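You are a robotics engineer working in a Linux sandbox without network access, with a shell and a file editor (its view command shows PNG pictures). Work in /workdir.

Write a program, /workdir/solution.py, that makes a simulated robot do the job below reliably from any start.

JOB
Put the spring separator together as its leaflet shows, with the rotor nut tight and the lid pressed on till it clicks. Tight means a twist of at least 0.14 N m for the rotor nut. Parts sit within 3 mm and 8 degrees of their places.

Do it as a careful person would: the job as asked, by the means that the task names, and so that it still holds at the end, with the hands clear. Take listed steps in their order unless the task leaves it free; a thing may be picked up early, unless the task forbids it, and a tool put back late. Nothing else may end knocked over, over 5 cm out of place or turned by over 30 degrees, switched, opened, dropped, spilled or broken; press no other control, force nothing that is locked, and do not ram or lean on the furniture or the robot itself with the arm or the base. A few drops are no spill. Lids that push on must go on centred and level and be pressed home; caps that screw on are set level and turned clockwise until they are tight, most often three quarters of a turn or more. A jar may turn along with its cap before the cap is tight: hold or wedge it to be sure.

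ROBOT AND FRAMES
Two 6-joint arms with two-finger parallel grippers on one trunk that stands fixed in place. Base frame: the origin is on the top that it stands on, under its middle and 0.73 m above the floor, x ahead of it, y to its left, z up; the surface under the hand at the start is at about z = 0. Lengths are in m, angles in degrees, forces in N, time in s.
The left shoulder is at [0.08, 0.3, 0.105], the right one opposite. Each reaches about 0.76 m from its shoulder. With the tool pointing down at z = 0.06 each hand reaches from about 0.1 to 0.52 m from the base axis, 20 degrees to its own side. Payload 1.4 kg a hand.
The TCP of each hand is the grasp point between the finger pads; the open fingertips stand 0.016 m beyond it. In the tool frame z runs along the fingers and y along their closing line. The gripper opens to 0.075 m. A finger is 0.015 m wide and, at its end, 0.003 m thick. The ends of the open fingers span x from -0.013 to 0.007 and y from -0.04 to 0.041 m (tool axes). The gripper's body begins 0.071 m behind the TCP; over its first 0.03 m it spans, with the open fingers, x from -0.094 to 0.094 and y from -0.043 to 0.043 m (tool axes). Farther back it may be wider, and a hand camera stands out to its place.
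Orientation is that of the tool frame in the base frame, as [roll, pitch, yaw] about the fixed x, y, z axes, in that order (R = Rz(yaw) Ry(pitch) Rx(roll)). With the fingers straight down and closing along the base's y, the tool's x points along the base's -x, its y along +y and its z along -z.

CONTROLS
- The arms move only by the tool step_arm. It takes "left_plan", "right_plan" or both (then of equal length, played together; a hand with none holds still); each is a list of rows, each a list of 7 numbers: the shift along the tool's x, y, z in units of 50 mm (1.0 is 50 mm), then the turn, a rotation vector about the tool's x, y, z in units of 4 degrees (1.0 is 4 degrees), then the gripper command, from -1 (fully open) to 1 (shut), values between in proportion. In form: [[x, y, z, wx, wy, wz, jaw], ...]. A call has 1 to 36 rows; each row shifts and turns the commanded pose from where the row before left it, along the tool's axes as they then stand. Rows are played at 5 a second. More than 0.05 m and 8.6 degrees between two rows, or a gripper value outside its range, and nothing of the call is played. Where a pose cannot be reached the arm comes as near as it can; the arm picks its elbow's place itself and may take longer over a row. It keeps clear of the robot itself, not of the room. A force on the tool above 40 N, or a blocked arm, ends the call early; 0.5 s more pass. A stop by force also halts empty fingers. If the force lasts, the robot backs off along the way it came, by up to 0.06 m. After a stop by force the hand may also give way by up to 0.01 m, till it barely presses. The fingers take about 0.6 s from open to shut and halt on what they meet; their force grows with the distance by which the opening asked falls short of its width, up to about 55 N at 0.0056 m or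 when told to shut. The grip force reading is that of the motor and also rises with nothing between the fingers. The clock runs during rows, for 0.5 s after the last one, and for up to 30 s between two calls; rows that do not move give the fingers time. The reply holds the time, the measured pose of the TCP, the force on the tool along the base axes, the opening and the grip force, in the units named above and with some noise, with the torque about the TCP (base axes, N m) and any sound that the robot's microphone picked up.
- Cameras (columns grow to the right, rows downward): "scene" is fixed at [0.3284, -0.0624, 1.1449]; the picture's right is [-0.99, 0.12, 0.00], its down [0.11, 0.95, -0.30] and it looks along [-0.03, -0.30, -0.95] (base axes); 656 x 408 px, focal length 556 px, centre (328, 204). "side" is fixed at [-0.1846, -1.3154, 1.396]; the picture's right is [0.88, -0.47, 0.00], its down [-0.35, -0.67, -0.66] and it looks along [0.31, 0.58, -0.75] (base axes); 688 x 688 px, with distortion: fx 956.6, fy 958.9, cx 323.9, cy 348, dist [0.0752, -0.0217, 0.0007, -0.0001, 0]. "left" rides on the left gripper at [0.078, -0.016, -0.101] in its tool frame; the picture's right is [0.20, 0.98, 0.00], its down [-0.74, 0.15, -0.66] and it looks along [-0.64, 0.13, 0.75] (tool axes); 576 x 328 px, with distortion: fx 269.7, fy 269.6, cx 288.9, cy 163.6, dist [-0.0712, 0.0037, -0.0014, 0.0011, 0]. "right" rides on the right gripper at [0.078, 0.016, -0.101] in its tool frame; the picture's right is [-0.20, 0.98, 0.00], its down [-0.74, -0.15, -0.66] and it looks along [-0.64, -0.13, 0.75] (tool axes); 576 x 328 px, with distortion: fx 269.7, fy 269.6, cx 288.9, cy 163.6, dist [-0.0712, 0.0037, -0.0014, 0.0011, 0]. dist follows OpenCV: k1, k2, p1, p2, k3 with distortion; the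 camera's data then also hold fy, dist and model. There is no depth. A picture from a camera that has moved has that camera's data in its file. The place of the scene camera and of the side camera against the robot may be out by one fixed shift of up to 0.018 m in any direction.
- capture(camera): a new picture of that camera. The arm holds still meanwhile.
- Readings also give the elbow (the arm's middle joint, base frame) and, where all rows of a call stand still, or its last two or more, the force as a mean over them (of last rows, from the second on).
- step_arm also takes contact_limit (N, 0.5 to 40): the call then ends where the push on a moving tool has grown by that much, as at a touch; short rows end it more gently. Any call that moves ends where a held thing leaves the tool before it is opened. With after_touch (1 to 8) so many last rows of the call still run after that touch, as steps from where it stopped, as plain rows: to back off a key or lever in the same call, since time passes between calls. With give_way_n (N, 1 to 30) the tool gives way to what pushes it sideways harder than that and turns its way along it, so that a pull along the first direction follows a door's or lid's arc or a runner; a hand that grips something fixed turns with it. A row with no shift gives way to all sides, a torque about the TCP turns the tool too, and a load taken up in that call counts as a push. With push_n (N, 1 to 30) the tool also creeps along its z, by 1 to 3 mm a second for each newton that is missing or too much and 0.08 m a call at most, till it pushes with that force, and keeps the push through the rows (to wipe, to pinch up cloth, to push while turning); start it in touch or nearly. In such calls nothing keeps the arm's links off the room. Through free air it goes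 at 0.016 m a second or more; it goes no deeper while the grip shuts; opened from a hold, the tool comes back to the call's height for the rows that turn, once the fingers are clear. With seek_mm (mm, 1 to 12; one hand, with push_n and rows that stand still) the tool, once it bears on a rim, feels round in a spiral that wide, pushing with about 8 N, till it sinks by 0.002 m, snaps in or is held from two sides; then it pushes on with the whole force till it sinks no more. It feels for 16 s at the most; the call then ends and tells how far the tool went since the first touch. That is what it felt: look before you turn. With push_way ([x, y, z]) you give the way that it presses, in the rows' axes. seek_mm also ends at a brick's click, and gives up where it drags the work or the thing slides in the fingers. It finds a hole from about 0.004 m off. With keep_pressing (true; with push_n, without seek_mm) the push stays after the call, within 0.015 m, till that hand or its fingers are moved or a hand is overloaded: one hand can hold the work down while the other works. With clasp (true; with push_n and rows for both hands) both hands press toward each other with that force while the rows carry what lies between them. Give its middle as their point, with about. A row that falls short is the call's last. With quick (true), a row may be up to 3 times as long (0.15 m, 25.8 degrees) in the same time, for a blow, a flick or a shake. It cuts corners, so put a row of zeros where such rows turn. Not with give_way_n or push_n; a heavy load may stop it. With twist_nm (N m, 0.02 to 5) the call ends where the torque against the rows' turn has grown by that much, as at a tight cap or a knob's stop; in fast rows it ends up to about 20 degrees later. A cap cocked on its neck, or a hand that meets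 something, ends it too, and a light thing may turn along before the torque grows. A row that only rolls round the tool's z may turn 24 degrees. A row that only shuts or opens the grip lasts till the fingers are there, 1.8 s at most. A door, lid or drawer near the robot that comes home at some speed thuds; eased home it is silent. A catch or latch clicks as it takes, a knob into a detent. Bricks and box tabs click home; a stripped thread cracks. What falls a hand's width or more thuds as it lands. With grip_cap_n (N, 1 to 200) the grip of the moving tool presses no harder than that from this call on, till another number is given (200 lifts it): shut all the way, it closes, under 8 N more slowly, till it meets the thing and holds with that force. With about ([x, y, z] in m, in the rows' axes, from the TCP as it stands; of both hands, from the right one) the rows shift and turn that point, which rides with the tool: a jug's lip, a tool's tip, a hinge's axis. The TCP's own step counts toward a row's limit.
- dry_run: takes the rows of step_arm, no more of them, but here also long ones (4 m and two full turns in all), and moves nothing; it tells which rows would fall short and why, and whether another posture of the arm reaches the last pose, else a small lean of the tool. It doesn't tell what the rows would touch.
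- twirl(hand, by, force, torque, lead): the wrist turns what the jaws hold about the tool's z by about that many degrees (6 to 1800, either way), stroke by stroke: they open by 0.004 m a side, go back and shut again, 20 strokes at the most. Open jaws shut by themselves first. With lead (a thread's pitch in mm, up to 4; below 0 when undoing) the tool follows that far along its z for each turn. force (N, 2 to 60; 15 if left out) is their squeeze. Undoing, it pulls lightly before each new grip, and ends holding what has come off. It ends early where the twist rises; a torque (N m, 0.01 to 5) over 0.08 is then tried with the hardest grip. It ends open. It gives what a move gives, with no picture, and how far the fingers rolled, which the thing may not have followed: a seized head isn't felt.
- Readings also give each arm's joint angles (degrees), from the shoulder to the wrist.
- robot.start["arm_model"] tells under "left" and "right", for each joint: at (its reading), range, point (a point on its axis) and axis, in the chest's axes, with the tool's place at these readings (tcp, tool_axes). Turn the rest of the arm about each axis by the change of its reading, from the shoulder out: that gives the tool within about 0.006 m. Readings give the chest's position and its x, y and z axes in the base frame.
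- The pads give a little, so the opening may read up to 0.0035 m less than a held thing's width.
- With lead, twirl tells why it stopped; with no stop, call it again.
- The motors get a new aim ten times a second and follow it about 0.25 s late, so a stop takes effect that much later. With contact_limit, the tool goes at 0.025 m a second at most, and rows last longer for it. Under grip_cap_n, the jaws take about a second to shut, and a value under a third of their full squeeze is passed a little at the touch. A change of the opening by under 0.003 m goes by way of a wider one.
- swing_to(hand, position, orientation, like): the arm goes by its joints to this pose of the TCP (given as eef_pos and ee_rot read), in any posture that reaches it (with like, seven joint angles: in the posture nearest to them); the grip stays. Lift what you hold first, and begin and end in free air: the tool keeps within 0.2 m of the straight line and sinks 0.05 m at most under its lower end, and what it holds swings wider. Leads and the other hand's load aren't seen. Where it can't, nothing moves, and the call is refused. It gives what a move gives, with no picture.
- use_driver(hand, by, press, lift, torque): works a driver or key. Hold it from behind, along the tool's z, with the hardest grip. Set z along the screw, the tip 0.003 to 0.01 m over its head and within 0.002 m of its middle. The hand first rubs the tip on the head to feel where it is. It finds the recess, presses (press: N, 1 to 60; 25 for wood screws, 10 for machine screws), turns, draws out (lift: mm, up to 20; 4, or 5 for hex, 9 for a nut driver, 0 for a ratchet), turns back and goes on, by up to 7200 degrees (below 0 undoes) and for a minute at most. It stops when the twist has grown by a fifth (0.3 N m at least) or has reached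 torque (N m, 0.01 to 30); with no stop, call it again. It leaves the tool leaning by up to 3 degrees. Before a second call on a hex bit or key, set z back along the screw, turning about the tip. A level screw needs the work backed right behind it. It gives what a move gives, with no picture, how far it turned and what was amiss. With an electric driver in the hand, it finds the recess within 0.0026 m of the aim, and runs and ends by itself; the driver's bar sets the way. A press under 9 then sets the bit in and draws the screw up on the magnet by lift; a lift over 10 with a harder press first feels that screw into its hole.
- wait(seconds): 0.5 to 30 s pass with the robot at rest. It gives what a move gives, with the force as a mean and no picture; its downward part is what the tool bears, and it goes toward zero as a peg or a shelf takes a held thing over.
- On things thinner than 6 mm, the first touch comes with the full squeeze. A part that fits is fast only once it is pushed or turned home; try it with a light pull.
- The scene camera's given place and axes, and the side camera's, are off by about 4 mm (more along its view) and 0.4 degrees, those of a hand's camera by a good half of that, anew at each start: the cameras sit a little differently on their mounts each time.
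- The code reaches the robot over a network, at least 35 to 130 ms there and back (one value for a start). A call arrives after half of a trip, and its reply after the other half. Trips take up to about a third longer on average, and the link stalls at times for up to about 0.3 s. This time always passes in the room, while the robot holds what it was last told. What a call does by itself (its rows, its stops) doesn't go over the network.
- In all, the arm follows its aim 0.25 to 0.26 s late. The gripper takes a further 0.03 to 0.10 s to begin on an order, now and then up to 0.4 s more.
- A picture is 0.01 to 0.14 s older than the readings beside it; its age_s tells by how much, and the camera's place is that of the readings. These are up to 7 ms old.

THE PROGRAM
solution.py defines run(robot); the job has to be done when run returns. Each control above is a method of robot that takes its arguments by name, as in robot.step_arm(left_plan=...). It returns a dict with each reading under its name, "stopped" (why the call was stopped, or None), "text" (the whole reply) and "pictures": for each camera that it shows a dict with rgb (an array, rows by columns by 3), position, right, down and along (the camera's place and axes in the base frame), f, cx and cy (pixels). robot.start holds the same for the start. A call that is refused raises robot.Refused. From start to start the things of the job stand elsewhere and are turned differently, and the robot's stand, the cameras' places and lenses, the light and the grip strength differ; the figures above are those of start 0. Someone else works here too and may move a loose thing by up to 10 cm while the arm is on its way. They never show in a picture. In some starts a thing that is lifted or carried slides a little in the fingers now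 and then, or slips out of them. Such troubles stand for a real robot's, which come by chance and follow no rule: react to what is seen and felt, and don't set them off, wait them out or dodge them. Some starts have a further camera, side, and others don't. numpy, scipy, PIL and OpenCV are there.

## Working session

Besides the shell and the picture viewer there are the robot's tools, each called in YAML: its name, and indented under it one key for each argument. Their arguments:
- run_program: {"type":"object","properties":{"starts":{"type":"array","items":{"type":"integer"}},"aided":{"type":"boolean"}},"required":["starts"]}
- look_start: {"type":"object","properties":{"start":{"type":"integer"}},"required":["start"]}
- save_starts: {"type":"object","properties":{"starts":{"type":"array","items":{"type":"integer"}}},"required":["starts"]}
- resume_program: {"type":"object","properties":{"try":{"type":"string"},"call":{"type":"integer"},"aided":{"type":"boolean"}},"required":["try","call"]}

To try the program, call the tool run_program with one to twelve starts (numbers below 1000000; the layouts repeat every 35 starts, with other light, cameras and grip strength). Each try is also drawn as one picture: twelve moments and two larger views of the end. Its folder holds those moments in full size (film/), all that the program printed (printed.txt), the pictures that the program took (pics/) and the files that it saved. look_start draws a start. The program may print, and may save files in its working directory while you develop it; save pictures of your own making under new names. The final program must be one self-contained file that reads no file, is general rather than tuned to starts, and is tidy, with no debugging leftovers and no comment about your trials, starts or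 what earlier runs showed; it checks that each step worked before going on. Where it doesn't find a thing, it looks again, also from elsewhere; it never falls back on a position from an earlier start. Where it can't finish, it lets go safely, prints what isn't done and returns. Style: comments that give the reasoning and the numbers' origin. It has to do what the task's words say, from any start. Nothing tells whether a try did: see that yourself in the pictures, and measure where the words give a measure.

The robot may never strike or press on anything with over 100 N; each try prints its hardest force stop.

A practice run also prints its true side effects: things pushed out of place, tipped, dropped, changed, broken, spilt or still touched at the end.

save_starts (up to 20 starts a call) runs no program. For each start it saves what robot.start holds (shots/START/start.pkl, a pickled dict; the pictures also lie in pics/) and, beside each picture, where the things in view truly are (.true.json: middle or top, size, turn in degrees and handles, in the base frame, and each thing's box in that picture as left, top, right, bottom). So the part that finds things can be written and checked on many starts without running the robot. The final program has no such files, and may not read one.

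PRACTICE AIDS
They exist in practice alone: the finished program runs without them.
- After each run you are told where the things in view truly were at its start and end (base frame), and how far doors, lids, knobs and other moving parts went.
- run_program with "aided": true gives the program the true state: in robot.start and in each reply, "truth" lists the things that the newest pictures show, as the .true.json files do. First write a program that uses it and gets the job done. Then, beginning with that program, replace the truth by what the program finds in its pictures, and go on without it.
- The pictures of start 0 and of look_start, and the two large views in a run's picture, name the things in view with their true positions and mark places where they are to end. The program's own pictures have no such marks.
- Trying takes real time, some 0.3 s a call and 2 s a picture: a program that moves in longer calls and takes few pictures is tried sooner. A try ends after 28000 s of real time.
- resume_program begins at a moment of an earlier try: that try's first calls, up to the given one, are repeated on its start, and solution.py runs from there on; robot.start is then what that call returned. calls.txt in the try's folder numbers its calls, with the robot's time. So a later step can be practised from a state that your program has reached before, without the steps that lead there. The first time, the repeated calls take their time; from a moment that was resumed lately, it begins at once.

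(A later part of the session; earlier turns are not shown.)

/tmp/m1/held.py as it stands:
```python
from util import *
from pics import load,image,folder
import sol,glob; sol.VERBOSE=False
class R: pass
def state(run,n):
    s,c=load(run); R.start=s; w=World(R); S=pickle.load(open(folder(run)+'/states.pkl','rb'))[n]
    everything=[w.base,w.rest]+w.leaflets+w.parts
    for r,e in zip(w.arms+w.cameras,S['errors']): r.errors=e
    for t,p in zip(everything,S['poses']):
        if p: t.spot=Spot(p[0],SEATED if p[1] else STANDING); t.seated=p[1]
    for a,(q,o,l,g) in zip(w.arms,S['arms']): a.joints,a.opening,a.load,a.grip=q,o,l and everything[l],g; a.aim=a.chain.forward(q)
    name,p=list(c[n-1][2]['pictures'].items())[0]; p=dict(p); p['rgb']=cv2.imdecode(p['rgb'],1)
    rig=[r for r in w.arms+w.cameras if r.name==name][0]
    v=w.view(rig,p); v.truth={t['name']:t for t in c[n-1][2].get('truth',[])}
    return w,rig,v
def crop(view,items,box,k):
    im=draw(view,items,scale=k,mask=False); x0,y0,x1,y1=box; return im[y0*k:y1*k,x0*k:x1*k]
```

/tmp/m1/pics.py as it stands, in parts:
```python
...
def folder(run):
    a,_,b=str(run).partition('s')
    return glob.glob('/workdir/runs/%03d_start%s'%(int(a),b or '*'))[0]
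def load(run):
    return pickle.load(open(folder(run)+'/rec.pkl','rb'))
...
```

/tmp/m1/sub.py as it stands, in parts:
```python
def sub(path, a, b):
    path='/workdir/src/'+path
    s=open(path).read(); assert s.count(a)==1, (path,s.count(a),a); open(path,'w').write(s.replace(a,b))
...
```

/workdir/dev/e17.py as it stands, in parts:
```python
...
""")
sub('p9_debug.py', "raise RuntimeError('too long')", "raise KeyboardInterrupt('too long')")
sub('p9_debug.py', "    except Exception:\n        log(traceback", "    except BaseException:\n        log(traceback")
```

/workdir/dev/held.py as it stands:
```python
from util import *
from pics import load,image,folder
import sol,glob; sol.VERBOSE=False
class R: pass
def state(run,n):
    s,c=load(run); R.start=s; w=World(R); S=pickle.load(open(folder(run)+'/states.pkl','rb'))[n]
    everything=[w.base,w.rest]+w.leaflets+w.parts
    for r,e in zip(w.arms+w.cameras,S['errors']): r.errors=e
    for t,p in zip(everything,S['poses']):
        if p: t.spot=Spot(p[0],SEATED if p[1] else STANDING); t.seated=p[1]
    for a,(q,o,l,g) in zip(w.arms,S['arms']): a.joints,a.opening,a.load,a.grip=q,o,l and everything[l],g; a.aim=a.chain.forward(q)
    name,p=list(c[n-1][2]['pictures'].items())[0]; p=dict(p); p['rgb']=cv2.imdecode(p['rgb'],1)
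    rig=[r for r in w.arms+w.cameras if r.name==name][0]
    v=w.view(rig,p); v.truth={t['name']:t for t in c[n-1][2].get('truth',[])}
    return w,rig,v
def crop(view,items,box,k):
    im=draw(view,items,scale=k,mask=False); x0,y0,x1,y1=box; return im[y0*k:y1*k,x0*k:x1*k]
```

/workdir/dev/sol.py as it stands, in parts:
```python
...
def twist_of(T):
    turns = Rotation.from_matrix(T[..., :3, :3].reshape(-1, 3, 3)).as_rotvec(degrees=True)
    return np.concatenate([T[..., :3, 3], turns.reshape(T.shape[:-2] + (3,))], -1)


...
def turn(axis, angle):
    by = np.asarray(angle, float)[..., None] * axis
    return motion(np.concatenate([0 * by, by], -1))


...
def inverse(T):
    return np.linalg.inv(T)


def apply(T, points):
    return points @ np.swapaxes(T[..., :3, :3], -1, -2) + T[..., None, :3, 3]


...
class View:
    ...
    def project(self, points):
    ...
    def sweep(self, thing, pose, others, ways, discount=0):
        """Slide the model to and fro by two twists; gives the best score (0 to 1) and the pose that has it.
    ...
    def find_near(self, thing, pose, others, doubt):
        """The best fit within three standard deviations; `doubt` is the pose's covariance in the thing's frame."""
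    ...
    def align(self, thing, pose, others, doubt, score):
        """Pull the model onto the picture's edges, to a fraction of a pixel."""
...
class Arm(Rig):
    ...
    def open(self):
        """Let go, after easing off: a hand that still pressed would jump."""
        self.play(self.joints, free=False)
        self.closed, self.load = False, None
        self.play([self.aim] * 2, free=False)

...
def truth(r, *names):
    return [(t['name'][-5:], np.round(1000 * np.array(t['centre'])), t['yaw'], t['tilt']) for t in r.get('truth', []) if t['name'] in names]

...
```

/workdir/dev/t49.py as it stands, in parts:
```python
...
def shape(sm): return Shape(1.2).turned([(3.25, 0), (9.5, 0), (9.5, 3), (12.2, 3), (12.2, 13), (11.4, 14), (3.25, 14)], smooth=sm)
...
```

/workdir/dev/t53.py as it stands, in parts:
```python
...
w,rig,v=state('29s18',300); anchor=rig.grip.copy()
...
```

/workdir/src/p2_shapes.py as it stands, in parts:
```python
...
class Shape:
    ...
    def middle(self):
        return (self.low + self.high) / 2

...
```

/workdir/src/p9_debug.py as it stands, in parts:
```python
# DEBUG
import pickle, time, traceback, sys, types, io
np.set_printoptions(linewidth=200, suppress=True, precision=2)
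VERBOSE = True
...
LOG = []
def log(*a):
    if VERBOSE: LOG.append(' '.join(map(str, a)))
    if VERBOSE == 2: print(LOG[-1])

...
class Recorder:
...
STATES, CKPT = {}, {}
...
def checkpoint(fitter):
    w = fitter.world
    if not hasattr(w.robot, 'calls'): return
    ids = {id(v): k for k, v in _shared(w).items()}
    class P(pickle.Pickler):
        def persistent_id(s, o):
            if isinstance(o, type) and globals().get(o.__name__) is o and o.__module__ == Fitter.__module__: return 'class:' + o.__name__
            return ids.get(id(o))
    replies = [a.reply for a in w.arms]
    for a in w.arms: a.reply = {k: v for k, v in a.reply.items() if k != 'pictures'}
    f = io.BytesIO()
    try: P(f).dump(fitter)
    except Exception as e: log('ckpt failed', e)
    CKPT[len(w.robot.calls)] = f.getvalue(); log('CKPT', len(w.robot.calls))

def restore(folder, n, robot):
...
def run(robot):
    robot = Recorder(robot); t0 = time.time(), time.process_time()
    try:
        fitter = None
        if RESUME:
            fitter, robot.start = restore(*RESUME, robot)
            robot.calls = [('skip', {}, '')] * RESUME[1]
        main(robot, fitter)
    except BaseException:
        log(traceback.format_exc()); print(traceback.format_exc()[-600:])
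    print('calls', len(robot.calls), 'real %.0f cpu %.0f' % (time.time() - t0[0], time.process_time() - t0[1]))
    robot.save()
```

```bash
cd /workdir/dev; cat tl.py; cat > t60.py <<'EOF'
import glob,pickle,sys,re
for f in sorted(glob.glob('/workdir/runs/03[01]_*/rec.pkl')):
    s,c=pickle.load(open(f,'rb'))
    ys=[]
    for n,(name,k,r) in enumerate(c):
        if isinstance(r,dict):
            for t in r.get('truth',[]):
                if t['name']=='orange rotor' and abs(t['centre'][2]-0.086)<0.002:
                    y=(t['yaw']+45)%90-45
                    if not ys or ys[-1][1]!=y: ys.append((n,y))
    print(f.split('/')[3],ys)
EOF
python3 t60.py
```

```text
# tl.py FOLDER name : timeline of true changes of a thing
import pickle,sys,numpy as np
r,s=sys.argv[1].split('s'); start,calls=pickle.load(open('/workdir/runs/%03d_start%s/rec.pkl'%(int(r),s),'rb'))
for key in sys.argv[2:]:
  last=None; t=0
  for i,(n,k,c) in enumerate([('start',{},start)]+calls):
    if not isinstance(c,dict): continue
    t=c.get('t',t)
    for th in c.get('truth',[]):
        if th['name'].endswith(key):
            p=np.round(1000*np.array(th['centre']))
            if last is None or np.abs(p-last[0]).max()>3 or abs(th['tilt']-last[1])>3:
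                print(key,i,n,t,p,th['yaw'],th['tilt'],'R',c.get('right_eef_pos'),c.get('right_opening'))
                last=p,th['tilt']
030_start17 [(69, 0.0)]
030_start19 [(68, 5.0)]
030_start21 [(71, 0.0)]
030_start22 [(74, 0.0)]
030_start23 [(107, -1.0), (109, 0.0)]
030_start24 [(74, 0.0), (77, 1.0)]
030_start26 [(72, 0.0)]
030_start27 [(138, 1.0)]
030_start28 [(68, 0.0)]
030_start30 [(80, 0.0)]
030_start31 [(69, 0.0)]
030_start88 [(93, 2.0)]
031_start10 [(76, 0.0), (302, -1.0)]
031_start11 [(79, 0.0)]
031_start14 [(76, 0.0)]
031_start15 [(69, 0.0)]
031_start20 [(80, 1.0)]
031_start32 [(65, 0.0)]
031_start33 [(66, 0.0)]
031_start34 [(66, 0.0)]
031_start56 [(68, 0.0)]
031_start62 [(67, 1.0)]
031_start66 [(64, 0.0)]
031_start9 [(75, 0.0)]
```

```bash
cd /workdir/dev; cat > e19.py <<'EOF'
from sub import *
sub('p9_debug.py', "import pickle, time, traceback, sys, types, io\n", "import pickle, time, traceback, sys, types, io, resource, faulthandler, os\n")
sub('p9_debug.py', """log('CKPT', len(w.robot.calls))
""", """log('CKPT', len(w.robot.calls), 'rss', resource.getrusage(resource.RUSAGE_SELF).ru_maxrss // 1024, 'cpu %.0f' % time.process_time())
    if isinstance(w.robot, Recorder) and getattr(w.robot, 'live') is True:
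        with open('log.txt', 'w') as f: f.write('\\n'.join(LOG) + '\\n')
        with open('ckpt.pkl', 'wb') as f: pickle.dump(CKPT, f)
        if not os.path.exists('rec.pkl'):
            with open('rec.pkl', 'wb') as f: pickle.dump((dict(w.robot.start), []), f)
""")
sub('p9_debug.py', "    robot = Recorder(robot); t0 =", "    faulthandler.enable(open('fault.txt', 'w'))\n    robot = Recorder(robot); robot.live = True; t0 =")
sub('p9_debug.py', "time.process_time() - t0[1]))", "time.process_time() - t0[1]), 'rss', resource.getrusage(resource.RUSAGE_SELF).ru_maxrss // 1024)")
EOF
python3 e19.py; ./build.sh; python3 -c "import sol"; dmesg 2>/dev/null | tail -5; du -sh /workdir/runs; df -h /workdir | tail -1
```

```text
4.6G	/workdir/runs
/dev/vda        252G  6.4G   75G   8% /
```

run_program:
  starts: [113,110]
  aided: true

```text
start 113: the program ran to its end; ended at 541 s after 376 calls; force stops 0; side effects: none; picture: runs/033_start113/film.png
truly, at the start (base frame, m): catch cup middle [0.375, -0.107, 0.028], turned 25.0 degrees; orange rotor middle [0.189, 0.127, 0.013], turned 70.0 degrees; separator drum middle [0.386, 0.116, 0.031], turned -117.0 degrees; chute gate middle [0.431, -0.227, 0.006], turned 89.0 degrees; feed hopper middle [0.074, -0.13, 0.023], turned 159.0 degrees; rotor nut middle [0.216, 0.031, 0.007], turned -33.0 degrees; drum lid middle [0.265, -0.262, 0.014], turned -90.0 degrees; thumb nut middle [0.333, 0.333, 0.007], turned 90.0 degrees; press bridge middle [0.413, 0.368, 0.006], turned -86.0 degrees; thumb nut middle [0.323, 0.403, 0.007], turned 90.0 degrees; palm knob middle [0.233, 0.378, 0.015], turned 90.0 degrees; spring separator leaflet middle [0.582, -0.072, 0.133], turned -90.0 degrees; hand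 press leaflet middle [0.582, 0.538, 0.133], turned -90.0 degrees; gate rest middle [0.188, -0.102, 0.007], turned 0.0 degrees; brass die middle [0.193, 0.523, 0.008], turned -84.0 degrees; return spring middle [0.308, 0.688, 0.025], turned 90.0 degrees
truly, at the end (base frame, m): catch cup middle [0.298, -0.131, 0.034], turned 40.0 degrees; orange rotor middle [0.298, -0.032, 0.086], turned 90.0 degrees; separator drum middle [0.297, -0.064, 0.101], turned -90.0 degrees; chute gate middle [0.298, -0.101, 0.118], turned 90.0 degrees; feed hopper middle [0.297, -0.032, 0.16], turned 174.0 degrees; rotor nut middle [0.298, -0.032, 0.106], turned -25.0 degrees; drum lid middle [0.298, -0.032, 0.139], turned -31.0 degrees; brass die middle [0.193, 0.523, 0.008], turned -84.0 degrees; return spring middle [0.308, 0.688, 0.025], turned 90.0 degrees; palm knob middle [0.233, 0.378, 0.015], turned 90.0 degrees; return spring middle [0.293, 0.758, 0.025], turned 160.0 degrees; thumb nut middle [0.323, 0.403, 0.007], turned 90.0 degrees; press ram middle [0.398, 0.723, 0.045], turned -95.0 degrees; thumb nut middle [0.333, 0.333, 0.007], turned 90.0 degrees; press bridge middle [0.413, 0.368, 0.006], turned -86.0 degrees; hand press leaflet middle [0.582, 0.538, 0.133], turned -90.0 degrees
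The separator is put together.
calls 376 real 617 cpu 36 rss 583

start 110: the program ran to its end; ended at 666 s after 438 calls; force stops 0; side effects: none; picture: runs/033_start110/film.png
truly, at the start (base frame, m): catch cup middle [0.404, -0.128, 0.028], turned -89.0 degrees; orange rotor middle [0.26, 0.055, 0.013], turned 174.0 degrees; separator drum middle [0.412, 0.142, 0.031], turned -96.0 degrees; chute gate middle [0.439, -0.057, 0.006], turned -18.0 degrees; feed hopper middle [0.43, -0.276, 0.023], turned 162.0 degrees; rotor nut middle [0.375, 0.006, 0.007], turned -46.0 degrees; drum lid middle [0.312, -0.275, 0.014], turned 17.0 degrees; thumb nut middle [0.333, 0.333, 0.007], turned 90.0 degrees; press bridge middle [0.413, 0.368, 0.006], turned -86.0 degrees; thumb nut middle [0.323, 0.403, 0.007], turned 90.0 degrees; palm knob middle [0.233, 0.378, 0.015], turned 90.0 degrees; spring separator leaflet middle [0.581, -0.078, 0.133], turned -91.0 degrees; hand press leaflet middle [0.582, 0.538, 0.133], turned -90.0 degrees; gate rest middle [0.188, -0.102, 0.007], turned 0.0 degrees; press ram middle [0.398, 0.723, 0.045], turned -95.0 degrees
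truly, at the end (base frame, m): catch cup middle [0.298, -0.129, 0.034], turned -88.0 degrees; orange rotor middle [0.298, -0.032, 0.086], turned 172.0 degrees; separator drum middle [0.297, -0.064, 0.101], turned -91.0 degrees; chute gate middle [0.296, -0.1, 0.118], turned 89.0 degrees; feed hopper middle [0.298, -0.033, 0.16], turned 129.0 degrees; drum lid middle [0.298, -0.032, 0.139], turned -14.0 degrees; palm knob middle [0.233, 0.378, 0.015], turned 90.0 degrees; return spring middle [0.293, 0.758, 0.025], turned 160.0 degrees; thumb nut middle [0.323, 0.403, 0.007], turned 90.0 degrees; press ram middle [0.398, 0.723, 0.045], turned -95.0 degrees; thumb nut middle [0.333, 0.333, 0.007], turned 90.0 degrees; press bridge middle [0.413, 0.368, 0.006], turned -86.0 degrees
Setback: the hand does not get to the drum
The separator is put together.
calls 438 real 773 cpu 67 rss 583
```

```bash
cd /workdir/runs/032_start113; sed -n '255,290p' calls.txt | cut -c1-250; ls -la --time-style=full-iso pics/*.png | tail -14; ls -la --time-style=full-iso . ; cd ../033_start110;  grep -n "ERRAND right rotor seat" -A45 log.txt | cut -c1-200; grep -n "CKPT" log.txt | head -30
```

```text
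255 383.2 s step_arm
256 384.6 s step_arm
257 385.8 s step_arm
258 386.6 s step_arm
259 387.4 s step_arm
260 388.6 s step_arm
261 390.3 s step_arm
262 396.3 s step_arm
263 396.3 s capture
264 399.6 s capture
265 405.2 s step_arm
266 405.2 s capture
267 413.4 s step_arm
268 413.5 s capture
269 417.1 s step_arm
270 417.2 s capture
271 427.6 s step_arm
272 427.6 s capture
273 430.8 s capture
274 436.4 s step_arm
275 436.4 s capture
276 444.2 s step_arm
277 444.2 s capture
278 447.9 s step_arm
279 447.9 s capture
280 458.4 s step_arm
281 458.4 s capture
-rw-r--r-- 1 agent agent 317100 1970-01-01 00:00:00.000000000 +0000 pics/283_right.png
-rw-r--r-- 1 agent agent 303963 1970-01-01 00:00:00.000000000 +0000 pics/285_right.png
-rw-r--r-- 1 agent agent 307190 1970-01-01 00:00:00.000000000 +0000 pics/288_right.png
-rw-r--r-- 1 agent agent 385913 1970-01-01 00:00:00.000000000 +0000 pics/300_scene.png
-rw-r--r-- 1 agent agent 615670 1970-01-01 00:00:00.000000000 +0000 pics/301_side.png
-rw-r--r-- 1 agent agent 306285 1970-01-01 00:00:00.000000000 +0000 pics/303_right.png
-rw-r--r-- 1 agent agent 298947 1970-01-01 00:00:00.000000000 +0000 pics/305_right.png
-rw-r--r-- 1 agent agent 293074 1970-01-01 00:00:00.000000000 +0000 pics/307_right.png
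-rw-r--r-- 1 agent agent 385803 1970-01-01 00:00:00.000000000 +0000 pics/310_scene.png
-rw-r--r-- 1 agent agent 614544 1970-01-01 00:00:00.000000000 +0000 pics/311_side.png
-rw-r--r-- 1 agent agent 305711 1970-01-01 00:00:00.000000000 +0000 pics/313_right.png
-rw-r--r-- 1 agent agent 298438 1970-01-01 00:00:00.000000000 +0000 pics/315_right.png
-rw-r--r-- 1 agent agent 292519 1970-01-01 00:00:00.000000000 +0000 pics/317_right.png
-rw-r--r-- 1 agent agent 385592 1970-01-01 00:00:00.000000000 +0000 pics/320_scene.png
total 1472
drwxr-xr-x  4 agent agent    4096 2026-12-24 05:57:57.227232463 +0000 .
drwxr-xr-x 97 agent agent    4096 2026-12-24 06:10:27.963264128 +0000 ..
-rw-r--r--  1 agent agent    5685 1970-01-01 00:00:00.000000000 +0000 calls.txt
drwxr-xr-x  2 agent agent    4096 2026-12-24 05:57:55.907232407 +0000 film
-rw-r--r--  1 agent agent 1357181 1970-01-01 00:00:00.000000000 +0000 film.png
drwxr-xr-x  2 agent agent    4096 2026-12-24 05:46:01.745007173 +0000 pics
-rw-r--r--  1 agent agent      30 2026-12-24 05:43:44.771196508 +0000 printed.txt
-rw-r--r--  1 agent agent  118115 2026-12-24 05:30:38.946964887 +0000 solution.py
103:ERRAND right rotor seat w 20 gap 36 down 0.87 cam 76 t 89.9
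104-way right 59 32 [np.int32(0), np.int32(27), np.int32(11), 1] 0.0
105-[48]
106-look right base 0.46 h cup 0.57 rotor 0.62 drum 0.45
107-shut [-0.35  0.65 -0.52 -0.04  0.14  0.16] 18.599999999999998 [-0.15  0.3  -0.7  -0.24  0.05  0.17]
108-[54]
109-    track rotor nut share 0.30 merit 0.26 chi 1.4
110-look right base 0.43 drum 0.46
111-  load rotor merit 0.52 share 0.69 chi 27.7 off anchor [ 0.12  1.06 -0.44  0.46  0.82  5.69] open 18.6
112-  load rotor merit 0.52 share 0.69 chi 10.6 off anchor [ 0.52  0.92 -1.3   2.35  0.52  6.84] open 18.6
113-way right 41 32 [np.int32(0), np.int32(6), 1] 4.6
114-[56]
115-look right base 0.57 h cup 0.66 drum 0.55  gate 0.52
116-  load rotor merit 0.60 share 0.69 chi 2.4 off anchor [-0.19  0.39  0.08  0.73  0.02  0.16] open 18.6
117-   hover 48.0 [ 0.58 -1.13 48.98 -0.1  -0.09 -0.37] F [-1.4 -0.2 -0.7] M [ 0.   -0.01 -0.01] lag [-0.02 -0.02 -0.05  0.08  0.08  0.06] open 18.6
118-   hover 43.0 [ 0.04  0.41 42.88  0.07  0.07  0.38] F [-3.6 -4.  -3.3] M [ 0.13  0.   -0.04] lag [-0.02  0.01 -0.   -0.02 -0.09 -0.11] open 18.6
119-[59]
120-look right base 0.60 h cup 0.70 drum 0.55  gate 0.55
121-  load rotor merit 0.63 share 0.68 chi 2.4 off anchor [-0.21  0.44  0.05  0.72  0.05  0.16] open 18.6
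122-   hover 39.5 [ 0.2   0.52 40.67  0.14  0.02  0.29] F [-0.1  1.1  1.4] M [-0.04  0.03  0.03] lag [-0.02  0.   -0.07  0.03 -0.08 -0.08] open 18.6
123-   hover 38.0 [-0.77 -0.39 36.66 -0.05  0.38  0.04] F [0.  0.9 0.6] M [0.   0.01 0.  ] lag [-0.03  0.03  0.02  0.03 -0.09  0.  ] open 18.6
124-   hover 37.5 [ 1.37 -0.81 37.16 -0.03 -0.14 -0.36] F [2.5 4.8 3.4] M [-0.1   0.05 -0.04] lag [-0.04  0.01  0.02 -0.05  0.07  0.04] open 18.6
125-   hover 37.5 [ 0.51 -0.17 36.66  0.03 -0.08 -0.21] F [-0.1  0.   0. ] M [0.01 0.01 0.02] lag [-0.01 -0.    0.07 -0.08  0.04  0.04] open 18.6
126-   hover 37.5 [-0.92  0.62 37.49 -0.12  0.06  0.29] F [4.3 3.2 2. ] M [-0.06  0.08  0.07] lag [ 0.05  0.02 -0.04  0.05 -0.01 -0.03] open 18.6
127-   hover 37.5 [-0.82  0.51 36.99 -0.12  0.06  0.29] F [-0.2 -2.1 -1.3] M [-0.08  0.11  0.07] lag [ 0.04  0.02 -0.    0.01 -0.01 -0.04] open 18.6
128-   down [-0.66 -1.17 31.09 -0.11  0.2  -0.16] F [1.2 0.7 0.4] M [-0.03  0.01  0.01] lag [-0.07 -0.07  0.09  0.2  -0.02  0.12] open 18.6
129-   hover 29.0 [ 0.4  -0.55 29.34  0.03  0.05 -0.26] F [0.6 0.4 0.9] M [-0.08  0.04 -0.01] lag [-0.03 -0.   -0.02  0.03  0.01  0.05] open 18.6
130-[68]
131-look right base 0.55 h cup 0.80 drum 0.52  gate 0.56
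132-  load rotor merit 0.63 share 0.68 chi 2.4 off anchor [-0.23  0.44  0.04  0.7   0.03  0.18] open 18.6
133-   hover 25.5 [-0.44 -0.4  25.66  0.07  0.04 -0.17] F [0.9 0.6 0.1] M [-0.06  0.    0.03] lag [-0.   -0.04  0.03  0.01  0.01  0.05] open 18.6
134-   hover 24.0 [-0.23  0.47 25.32  0.26 -0.05 -0.12] F [0.5 0.4 0.5] M [-0.03  0.07  0.  ] lag [ 0.01 -0.05 -0.01  0.   -0.01  0.06] open 18.6
135-   hover 23.5 [-0.12 -0.03 24.78 -0.02 -0.16  0.33] F [0.1 0.1 0.8] M [ 0.01 -0.02  0.  ] lag [ 0.01 -0.05 -0.03  0.03 -0.01 -0.1 ] open 18.6
136-   down [-1.33  0.37 18.44  0.12  0.23  0.13] F [-0.3 -0.5  0.5] M [-0.02  0.04 -0.01] lag [ 0.05 -0.1  -0.14  0.3  -0.25  0.06] open 18.6
137-   press 2.5 [-1.11  0.71  0.1   0.19  0.02  0.08] F [0.4 1.4 5.1] M [-0.05  0.11  0.02] lag [ 0.14 -0.76 -0.36 -0.47 -0.04  0.15] open 18.6
138-seated rotor [-1.11  0.71  0.1   0.19  0.02  0.08]
139-[78]
140-look right base 0.58 h cup 0.85 rotor 0.59 drum 0.53  gate 0.52
141-released rotor [-0.53 -0.38 -0.06 -0.09  0.32 -3.84]
142-CKPT 78 rss 583 cpu 22
143-ERRAND right rotor nut seat w 24.2 gap 40.2 down 0.99 cam 110 t 129.6
144-way right 10 32 [np.int32(0), np.int32(8), np.int32(3), 1] 0.0
145-[80]
146-look right base 0.52 rotor 0.74 r nut 0.59 drum 0.61  gate 0.65
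147-shut [-0.37  0.89 -0.69  0.26 -0.28  0.02] 23.7 [-0.51  0.32 -0.46  0.27 -0.18  0.01]
148-[88]
48:CKPT 2 rss 583 cpu 11
102:CKPT 46 rss 583 cpu 17
142:CKPT 78 rss 583 cpu 22
177:CKPT 111 rss 583 cpu 26
267:CKPT 243 rss 583 cpu 28
273:CKPT 255 rss 583 cpu 28
327:CKPT 302 rss 583 cpu 32
343:CKPT 323 rss 583 cpu 53
409:CKPT 359 rss 583 cpu 59
419:CKPT 373 rss 583 cpu 60
461:CKPT 407 rss 583 cpu 63
493:CKPT 433 rss 583 cpu 66
```

View /workdir/runs/032_start113/pics/317_right.png

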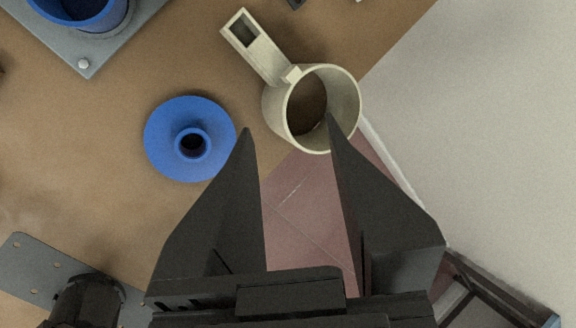

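```bash
cd /workdir/runs; for d in 032_*; do echo $d $(stat -c '%y' $d/solution.py $d/printed.txt $d/pics $d/film | cut -c12-19); done; grep -n "left the tool\|step_arm" 032_start113/calls.txt | tail -3; ls 032_start113/pics/*.png | tail -22 | xargs -n1 basename | tr '\n' ' '; cat 032_start113/pics/320_scene.json | head -c 600
```

```text
032_start105 05:31:22 06:02:54 06:02:50 06:03:20
032_start106 05:30:38 06:04:18 06:04:12 06:05:08
032_start107 05:31:24 06:05:44 06:05:38 06:06:25
032_start108 05:30:58 06:02:05 06:02:00 06:02:36
032_start109 05:30:59 06:01:39 06:01:34 06:02:14
032_start110 05:30:37 06:03:59 06:03:53 06:04:43
032_start111 05:31:02 06:03:33 06:03:29 06:04:12
032_start112 05:31:02 06:01:30 06:01:24 06:02:05
032_start113 05:30:38 05:43:44 05:46:01 05:57:55
032_start117 05:31:25 06:00:44 06:00:38 06:01:23
032_start130 05:30:39 06:07:47 06:07:42 06:08:28
032_start134 05:31:20 06:03:17 06:03:13 06:03:55
276:276 444.2 s step_arm
278:278 447.9 s step_arm
280:280 458.4 s step_arm
084_right.png 090_right.png 092_right.png 096_right.png 116_right.png 268_right.png 270_right.png 281_right.png 283_right.png 285_right.png 288_right.png 300_scene.png 301_side.png 303_right.png 305_right.png 307_right.png 310_scene.png 311_side.png 313_right.png 315_right.png 317_right.png 320_scene.png {"position": [0.0206, -0.0414, 1.0517], "right": [-0.1084, -0.9941, 0.0], "down": [-0.9856, 0.1074, -0.1302], "along": [0.1295, -0.0141, -0.9915], "f": 401.9, "cx": 328.0, "cy": 204.0, "age_s": 0.095}
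```

View /workdir/runs/032_start113/film.png

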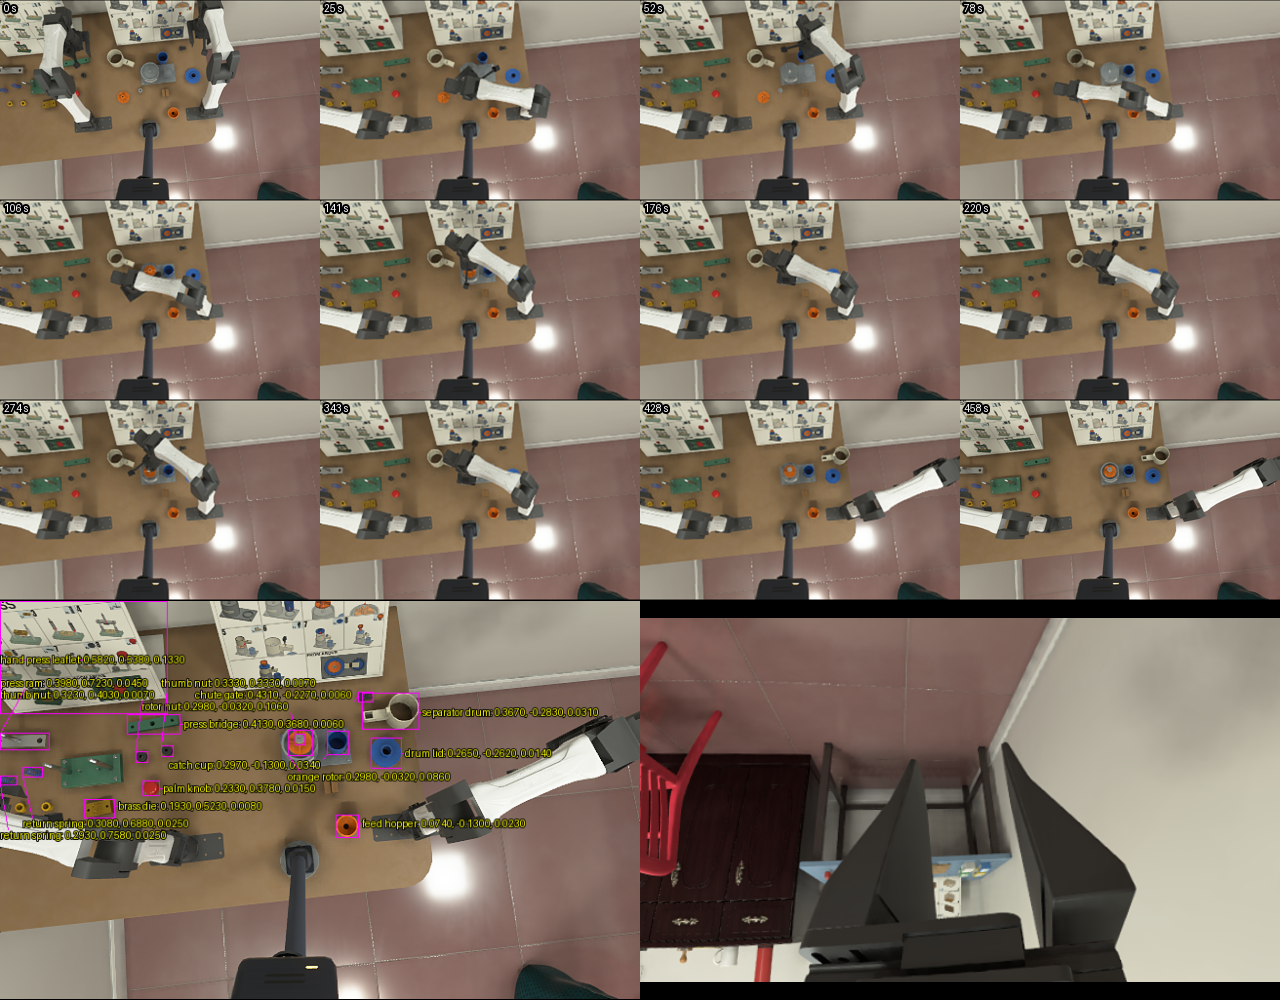

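```bash
cd /workdir/dev; export OMP_NUM_THREADS=1 OPENBLAS_NUM_THREADS=1; cat > t61.py <<'EOF'
from held import *
run=sys.argv[1]
ims=[]
for n in map(int,sys.argv[2:]):
    w,arm,v=state(run,n); part=arm.load or w.rotor
    pose=inverse(arm.eye)@arm.grip if arm.load else v.from_base@part.pose
    others=w.others(v,part)
    print(n,v.truth.get('orange rotor',{}).get('yaw'), 'belief yaw %.1f'%np.degrees(np.arctan2(*(v.pose@pose)[1::-1,0])))
    for yaw in range(-12,13,2):
        p=pose@turn(Z,yaw)
        sc,p2=v.sweep(part,p,others,np.array([[1,0,0,0,0,0],[0,1,0,0,0,0.]]))
        f=v.align(part,p2,others,np.diag(np.array([1,1,1,1.5,1.5,1.5])**2),sc)
        print('  ',yaw,'score %.3f'%sc, f and ('merit %.3f'%f.merit,twist_of(inverse(pose)@f.pose)))
    px=v.project(apply(pose,part.shape.middle[None]))[0].astype(int)
    x0,y0=max(px[0]-110,0),max(px[1]-100,0)
    ims.append(cv2.resize(crop(v,[(part.shape,pose,others)] if 0 else [],(x0,y0,x0+220,y0+170),3),(660,510)))
cv2.imwrite('/tmp/a.png',np.hstack(ims))
EOF
grep -n "def draw" -A12 util.py; python3 t61.py 33s110 48 54 56 78
```

```text
18:def draw(view,items,scale=2,mask=True):
19-    im=view.rgb[...,::-1].astype(np.uint8).copy()
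20-    if mask: m=view.robot_depth<FAR; im[m]=im[m]//2+np.uint8([60,0,60])
21-    im=cv2.resize(im,None,fx=scale,fy=scale,interpolation=cv2.INTER_CUBIC)
22-    for k,(sh,P) in enumerate(items):
23-        _,uv,_,_=view.outline(sh,P,[o for j,o in enumerate(items) if j!=k])
24-        for u in uv: cv2.circle(im,tuple(np.round(((u+0.5)*scale-0.5)*16).astype(int)),12,(0,255,0),-1,cv2.LINE_AA,4)
25-    return im
48 174.0 belief yaw -5.8
   -12 score 0.601 ('merit 0.354', array([ -0.73,   0.26,  -0.12,  -0.3 ,  -0.07, -11.01]))
   -10 score 0.623 ('merit 0.391', array([-0.6 ,  0.35, -0.21, -0.23, -0.18, -7.47]))
   -8 score 0.653 ('merit 0.398', array([-0.76,  0.25, -0.1 , -0.27, -0.03, -6.36]))
   -6 score 0.655 ('merit 0.385', array([-0.89,  0.16,  0.01, -0.29,  0.07, -5.04]))
   -4 score 0.686 ('merit 0.592', array([-0.55,  0.31, -0.37, -0.36, -0.02, -0.3 ]))
   -2 score 0.728 ('merit 0.636', array([-0.55,  0.33, -0.37, -0.32, -0.02, -0.22]))
   0 score 0.749 ('merit 0.647', array([-0.6 ,  0.32, -0.32, -0.27,  0.01, -0.16]))
   2 score 0.739 ('merit 0.640', array([-0.57,  0.35, -0.34, -0.23, -0.02, -0.09]))
   4 score 0.715 ('merit 0.616', array([-0.64,  0.31, -0.29, -0.25,  0.05, -0.06]))
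   6 score 0.679 ('merit 0.443', array([-0.54,  0.34, -0.28, -0.19, -0.1 ,  5.53]))
   8 score 0.684 ('merit 0.432', array([-0.61,  0.33, -0.24, -0.2 , -0.05,  7.65]))
   10 score 0.667 ('merit 0.441', array([-0.57,  0.37, -0.25, -0.13, -0.08,  9.25]))
   12 score 0.657 ('merit 0.444', array([-0.55,  0.39, -0.27, -0.14, -0.09,  9.8 ]))
54 165.0 belief yaw -5.6
   -12 score 0.669 ('merit 0.576', array([-1.27,  0.3 ,  0.81, -0.08,  0.35, -9.41]))
   -10 score 0.683 ('merit 0.591', array([-1.29,  0.29,  0.83, -0.06,  0.37, -9.31]))
   -8 score 0.678 ('merit 0.580', array([-1.3 ,  0.3 ,  0.83, -0.06,  0.39, -9.23]))
   -6 score 0.670 ('merit 0.578', array([-1.27,  0.33,  0.81, -0.05,  0.37, -9.15]))
   -4 score 0.625 ('merit 0.391', array([-1.06,  0.38,  0.87,  0.47,  0.01, -4.34]))
   -2 score 0.603 ('merit 0.399', array([-1.23,  0.34,  0.87,  0.07,  0.2 , -3.61]))
   0 score 0.579 ('merit 0.400', array([-1.25,  0.32,  0.88,  0.12,  0.22, -1.14]))
   2 score 0.553 ('merit 0.374', array([-1.26,  0.32,  0.89,  0.11,  0.23,  0.27]))
   4 score 0.556 ('merit 0.359', array([-1.22,  0.32,  0.86,  0.21,  0.18,  4.44]))
   6 score 0.545 ('merit 0.336', array([-1.2 ,  0.32,  0.85,  0.22,  0.18,  5.54]))
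   8 score 0.537 ('merit 0.321', array([-1.2 ,  0.32,  0.85,  0.24,  0.19,  8.31]))
   10 score 0.544 ('merit 0.323', array([-1.16,  0.35,  0.79,  0.31,  0.21, 10.48]))
   12 score 0.526 ('merit 0.328', array([-1.24,  0.32,  0.84,  0.2 ,  0.23, 12.06]))
56 178.0 belief yaw -0.4
   -12 score 0.613 ('merit 0.397', array([  0.34,  -0.11,  -0.05,  -1.08,  -0.84, -10.5 ]))
   -10 score 0.613 ('merit 0.389', array([ 0.33, -0.11, -0.02, -1.07, -0.86, -9.34]))
   -8 score 0.635 ('merit 0.414', array([ 0.05, -0.25,  0.11, -1.51, -0.65, -6.13]))
   -6 score 0.667 ('merit 0.567', array([ 0.45, -0.07, -0.17, -1.27, -0.75, -2.36]))
   -4 score 0.700 ('merit 0.591', array([ 0.4 , -0.07, -0.13, -1.23, -0.72, -2.16]))
   -2 score 0.713 ('merit 0.607', array([ 0.41, -0.05, -0.15, -1.19, -0.69, -2.03]))
   0 score 0.703 ('merit 0.585', array([ 0.36, -0.05, -0.11, -1.17, -0.67, -1.9 ]))
   2 score 0.694 ('merit 0.575', array([ 0.37, -0.03, -0.11, -1.17, -0.68, -1.8 ]))
   4 score 0.644 ('merit 0.408', array([ 0.36, -0.09, -0.  , -1.13, -0.83,  3.71]))
   6 score 0.647 ('merit 0.403', array([ 0.22, -0.16,  0.05, -1.31, -0.71,  4.29]))
   8 score 0.613 ('merit 0.393', array([ 0.26, -0.13,  0.01, -1.23, -0.65,  6.41]))
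   10 score 0.602 ('merit 0.375', array([ 0.25, -0.16, -0.04, -1.23, -0.5 ,  9.84]))
   12 score 0.586 ('merit 0.365', array([ 0.25, -0.17, -0.02, -1.31, -0.5 , 10.89]))
78 175.0 belief yaw -90.2
   -12 score 0.650 ('merit 0.371', array([ -0.61,  -0.38,   0.2 ,   0.64,   0.3 , -11.37]))
   -10 score 0.674 ('merit 0.543', array([-0.59, -0.36, -0.07,  0.35, -0.07, -4.78]))
   -8 score 0.675 ('merit 0.551', array([-0.6 , -0.37, -0.05,  0.33, -0.03, -4.68]))
   -6 score 0.732 ('merit 0.595', array([-0.58, -0.41, -0.03,  0.27, -0.02, -4.62]))
   -4 score 0.739 ('merit 0.595', array([-0.6 , -0.41, -0.04,  0.23,  0.02, -4.54]))
   -2 score 0.705 ('merit 0.568', array([-0.58, -0.46, -0.01,  0.21,  0.03, -4.46]))
   0 score 0.673 ('merit 0.545', array([-0.62, -0.41, -0.04,  0.21,  0.08, -4.39]))
   2 score 0.649 ('merit 0.381', array([-0.71, -0.25,  0.11,  0.71,  0.37,  0.77]))
   4 score 0.647 ('merit 0.367', array([-0.66, -0.39,  0.15,  0.6 ,  0.29,  1.9 ]))
   6 score 0.640 ('merit 0.353', array([-0.59, -0.46,  0.18,  0.49,  0.19,  5.91]))
   8 score 0.615 ('merit 0.326', array([-0.59, -0.47,  0.18,  0.51,  0.12,  7.02]))
   10 score 0.633 ('merit 0.337', array([-0.62, -0.38,  0.09,  0.53,  0.11, 10.03]))
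   12 score 0.639 ('merit 0.347', array([-0.6 , -0.4 ,  0.1 ,  0.51,  0.09, 11.27]))
```

```bash
cd /workdir/dev; export OMP_NUM_THREADS=1 OPENBLAS_NUM_THREADS=1; sed -i "s#'/workdir/runs/03\[01\]_\*/rec.pkl'#'/workdir/runs/'+sys.argv[1]+'_*/rec.pkl'#" t60.py; python3 t60.py 033;  python3 t60.py '02[6-9]'; cd ../runs; grep -h "released rotor \[" 03[01]*/log.txt | cut -c1-70 | head -30; grep -h -m1 "load rotor merit" 03[013]*/log.txt | cut -c1-120
```

```text
033_start110 [(72, -1.0), (75, -5.0), (273, -8.0)]
033_start113 [(64, 0.0)]
026_start42 [(64, 0.0)]
026_start46 [(84, 0.0)]
026_start53 [(94, 0.0)]
026_start64 [(68, 0.0)]
027_start35 [(66, 0.0)]
027_start44 [(66, 0.0)]
027_start46 [(97, -1.0), (98, 0.0)]
027_start50 [(60, 0.0), (63, -1.0)]
027_start53 [(85, 0.0)]
027_start55 [(71, 0.0)]
027_start60 [(67, 0.0)]
027_start64 [(61, 0.0)]
028_start46 [(129, 0.0), (151, -1.0), (153, -2.0), (156, -3.0), (169, -4.0), (173, -5.0), (183, -6.0), (189, -7.0), (199, -8.0)]
029_start13 [(102, 1.0), (103, 0.0), (104, 1.0)]
029_start16 [(80, 0.0)]
029_start18 [(83, 0.0)]
029_start6 [(89, 0.0), (92, 4.0)]
released rotor [-0.89 -0.43 -0.37  0.26 -0.   -0.01]
released rotor [-0.05  0.48 -0.27  0.49 -0.39  4.64]
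released rotor [ 0.51  0.18 -0.12  0.22  0.08 -0.09]
released rotor [-0.26  0.15 -0.06  0.14  0.17 -0.22]
released rotor [ 0.34 -0.31 -0.43  0.2   0.08  0.09]
released rotor [-0.64 -0.15 -0.12  0.31  0.02  0.62]
released rotor [ 0.42  0.12 -0.07  0.1   0.14 -0.15]
released rotor [ 0.61  1.13 -0.2   0.26  0.04  0.77]
released rotor [ 0.27 -0.14  0.04  0.31  0.06 -0.48]
released rotor [ 0.16  1.23 -0.05  0.    0.16 -0.07]
released rotor [ 0.44  0.54  0.04  0.14  0.06 -0.11]
released rotor [ 0.34  0.07 -0.29  0.32  0.05  2.12]
released rotor [ 0.02 -0.01 -0.14  0.24  0.16  0.02]
released rotor [-0.28  0.   -0.16  0.24  0.1  -0.04]
released rotor [ 0.04 -0.6  -0.09  0.29  0.18 -0.17]
released rotor [ 0.9   0.86 -0.11  0.19  0.26 -0.43]
released rotor [ 0.33  0.72 -0.31  0.21  0.2   0.35]
released rotor [-0.13  0.04 -0.14  0.18  0.07 -0.34]
released rotor [ 0.33  1.14 -0.09  0.18  0.22  0.14]
released rotor [-0.3  -0.27 -0.34  0.31  0.12 -0.28]
released rotor [-0.59 -0.51 -0.21  0.24  0.07  0.05]
released rotor [-0.12  0.53 -0.21  0.2   0.01  0.59]
released rotor [-0.4  -0.37 -0.17  0.21  0.03 -0.15]
released rotor [0.34 0.57 0.   0.25 0.14 0.01]
  load rotor merit 0.60 share 0.63 chi 4.8 off anchor [-0.71  0.32  0.06 -0.15 -0.64  0.73] open 18.9
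  load rotor merit 0.58 share 0.70 chi 6.6 off anchor [ 0.42  0.79 -0.37 -0.02  0.55  0.16] open 18.7
  load rotor merit 0.64 share 0.66 chi 3.1 off anchor [-0.35 -0.63  0.1  -0.16 -0.45  0.66] open 19.0
  load rotor merit 0.60 share 0.65 chi 4.9 off anchor [-0.78 -0.6  -0.3   0.   -0.3   0.14] open 18.8
  load rotor merit 0.54 share 0.64 chi 9.3 off anchor [ 0.56 -0.87 -0.44 -0.19  0.83  1.27] open 18.7
  load rotor merit 0.61 share 0.66 chi 1.8 off anchor [ 0.45  0.11  0.26 -0.03 -0.43  0.77] open 18.9
  load rotor merit 0.63 share 0.65 chi 0.7 off anchor [ 0.06  0.16 -0.17 -0.1   0.36  0.4 ] open 18.8
  load rotor merit 0.57 share 0.66 chi 10.6 off anchor [1.12 0.84 0.4  0.03 0.22 1.08] open 18.7
  load rotor merit 0.58 share 0.68 chi 2.8 off anchor [-0.34  0.47  0.23  0.06 -0.58 -0.53] open 18.7
  load rotor merit 0.62 share 0.64 chi 1.1 off anchor [ 0.21  0.48  0.11 -0.04  0.09  0.33] open 18.7
  load rotor merit 0.65 share 0.64 chi 1.0 off anchor [-0.08 -0.12 -0.29 -0.11  0.38  0.4 ] open 18.8
  load rotor merit 0.59 share 0.67 chi 5.6 off anchor [ 0.23  1.   -0.26  0.07  0.56  0.4 ] open 18.9
  load rotor merit 0.54 share 0.62 chi 24.2 off anchor [-1.43  0.3  -1.39 -0.17  1.29  0.28] open 18.8
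  load rotor merit 0.61 share 0.64 chi 3.4 off anchor [0.35 0.86 0.08 0.05 0.12 0.09] open 18.6
  load rotor merit 0.60 share 0.65 chi 1.4 off anchor [ 0.43  0.3   0.1  -0.04  0.1   0.08] open 18.8
  load rotor merit 0.50 share 0.65 chi 7.0 off anchor [-0.08 -1.08 -0.55 -0.05  0.83 -0.18] open 18.9
  load rotor merit 0.60 share 0.64 chi 7.0 off anchor [ 0.91  0.42  0.12  0.01  0.63 -1.15] open 18.7
  load rotor merit 0.64 share 0.63 chi 6.9 off anchor [ 0.02  0.7  -0.57  0.02  0.58  0.94] open 18.9
  load rotor merit 0.57 share 0.66 chi 2.9 off anchor [ 0.65 -0.26  0.14  0.   -0.09  0.27] open 18.8
  load rotor merit 0.59 share 0.64 chi 3.6 off anchor [ 0.6  -0.47  0.1   0.12  0.12  0.99] open 18.8
  load rotor merit 0.65 share 0.63 chi 11.0 off anchor [-0.41 -0.79 -0.94 -0.24  1.02  0.75] open 18.8
  load rotor merit 0.61 share 0.64 chi 3.1 off anchor [ 0.03 -0.91 -0.16  0.05  0.07  0.24] open 18.9
  load rotor merit 0.59 share 0.65 chi 0.2 off anchor [-0.02 -0.21 -0.02 -0.01  0.17  0.19] open 18.8
  load rotor merit 0.62 share 0.65 chi 2.6 off anchor [ 0.06 -0.54 -0.35 -0.16  0.37  0.42] open 19.0
  load rotor merit 0.52 share 0.69 chi 27.7 off anchor [ 0.12  1.06 -0.44  0.46  0.82  5.69] open 18.6
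  load rotor merit 0.57 share 0.63 chi 3.1 off anchor [-0.17 -0.58 -0.43 -0.12  0.15  0.58] open 18.7
```

```bash
cd /workdir/dev; export OMP_NUM_THREADS=1 OPENBLAS_NUM_THREADS=1; cat > t63.py <<'EOF'
from held import *
for run,lo,hi in (('33s110',240,345),('28s46',200,330),('33s113',200,280)):
    S=pickle.load(open(folder(run)+'/states.pkl','rb'))
    for n in sorted(S):
        if not lo<=n<=hi: continue
        w,rig,v=state(run,n)
        if rig.name!='right' or not w.rotor.spot: continue
        pose=v.from_base@w.rotor.place; others=w.others(v,w.rotor)
        best=None
        for yaw in (-8,-4,0):
            f=v.find_near(w.rotor,pose@turn(Z,yaw),others,np.diag(np.array([1,1,1,1,1,3])**2))
            if f and (not best or f.merit>best.merit): best=f
        b=v.find_near(w.base,v.from_base@w.base.pose,w.others(v,w.base),np.diag(np.array([1,1,1,1,1,1])**2))
        if best and best.merit>0.45 and best.share>0.4 and b:
            print(run,n,v.truth.get('orange rotor',{}).get('yaw'),'%.2f %.2f'%(best.merit,best.share),twist_of(inverse(pose)@best.pose)[5].round(2),twist_of(inverse(b.pose)@best.pose)[5].round(2))
EOF
timeout 550 python3 t63.py; grep -n "tighten\|ERRAND\|load rotor m" ../runs/028_start46/log.txt | cut -c1-140 | head -20;  grep -n "^tighten" ../runs/033_start110/log.txt
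```

```text
33s110 243 175.0 0.63 0.75 -4.76 -4.94
33s110 266 175.0 0.60 0.78 -4.47 -4.34
33s113 258 90.0 0.63 0.76 0.06 0.13
16:ERRAND right rotor nut seat w 24.2 gap 40.2 down 1.00 cam 120 t 232.3
25:ERRAND right rotor nut seat w 24.2 gap 40.2 down 1.00 cam 120 t 242.0
28:ERRAND right rotor nut seat w 24.2 gap 40.2 down 1.00 cam 120 t 242.0
62:tighten 256 16 -1.0
216:tightened [ 0.79 -0.05 -1.64  0.01  0.13 -0.02]
219:tighten 256 16 -1.0
373:tightened [-0.35  0.4  -1.85 -0.06 -0.07 -0.  ]
376:tighten 256 16 -1.0
530:tightened [ 0.57  0.74 -2.19 -0.12  0.08 -0.01]
533:tighten 256 16 -1.0
687:tightened [ 0.68  0.26 -1.74 -0.03  0.11 -0.01]
690:tighten 256 16 -1.0
844:tightened [ 0.41  0.6  -2.16 -0.11  0.06 -0.  ]
847:tighten 256 16 -1.0
1001:tightened [-0.11  0.88 -1.96 -0.15 -0.03 -0.  ]
1004:tighten 256 16 -1.0
1158:tightened [-0.03  0.56 -2.05 -0.09 -0.02 -0.  ]
178:tighten 256 16 -1.0
266:tightened [ 0.45  0.13  0.62 -0.03  0.05 -0.01]
```

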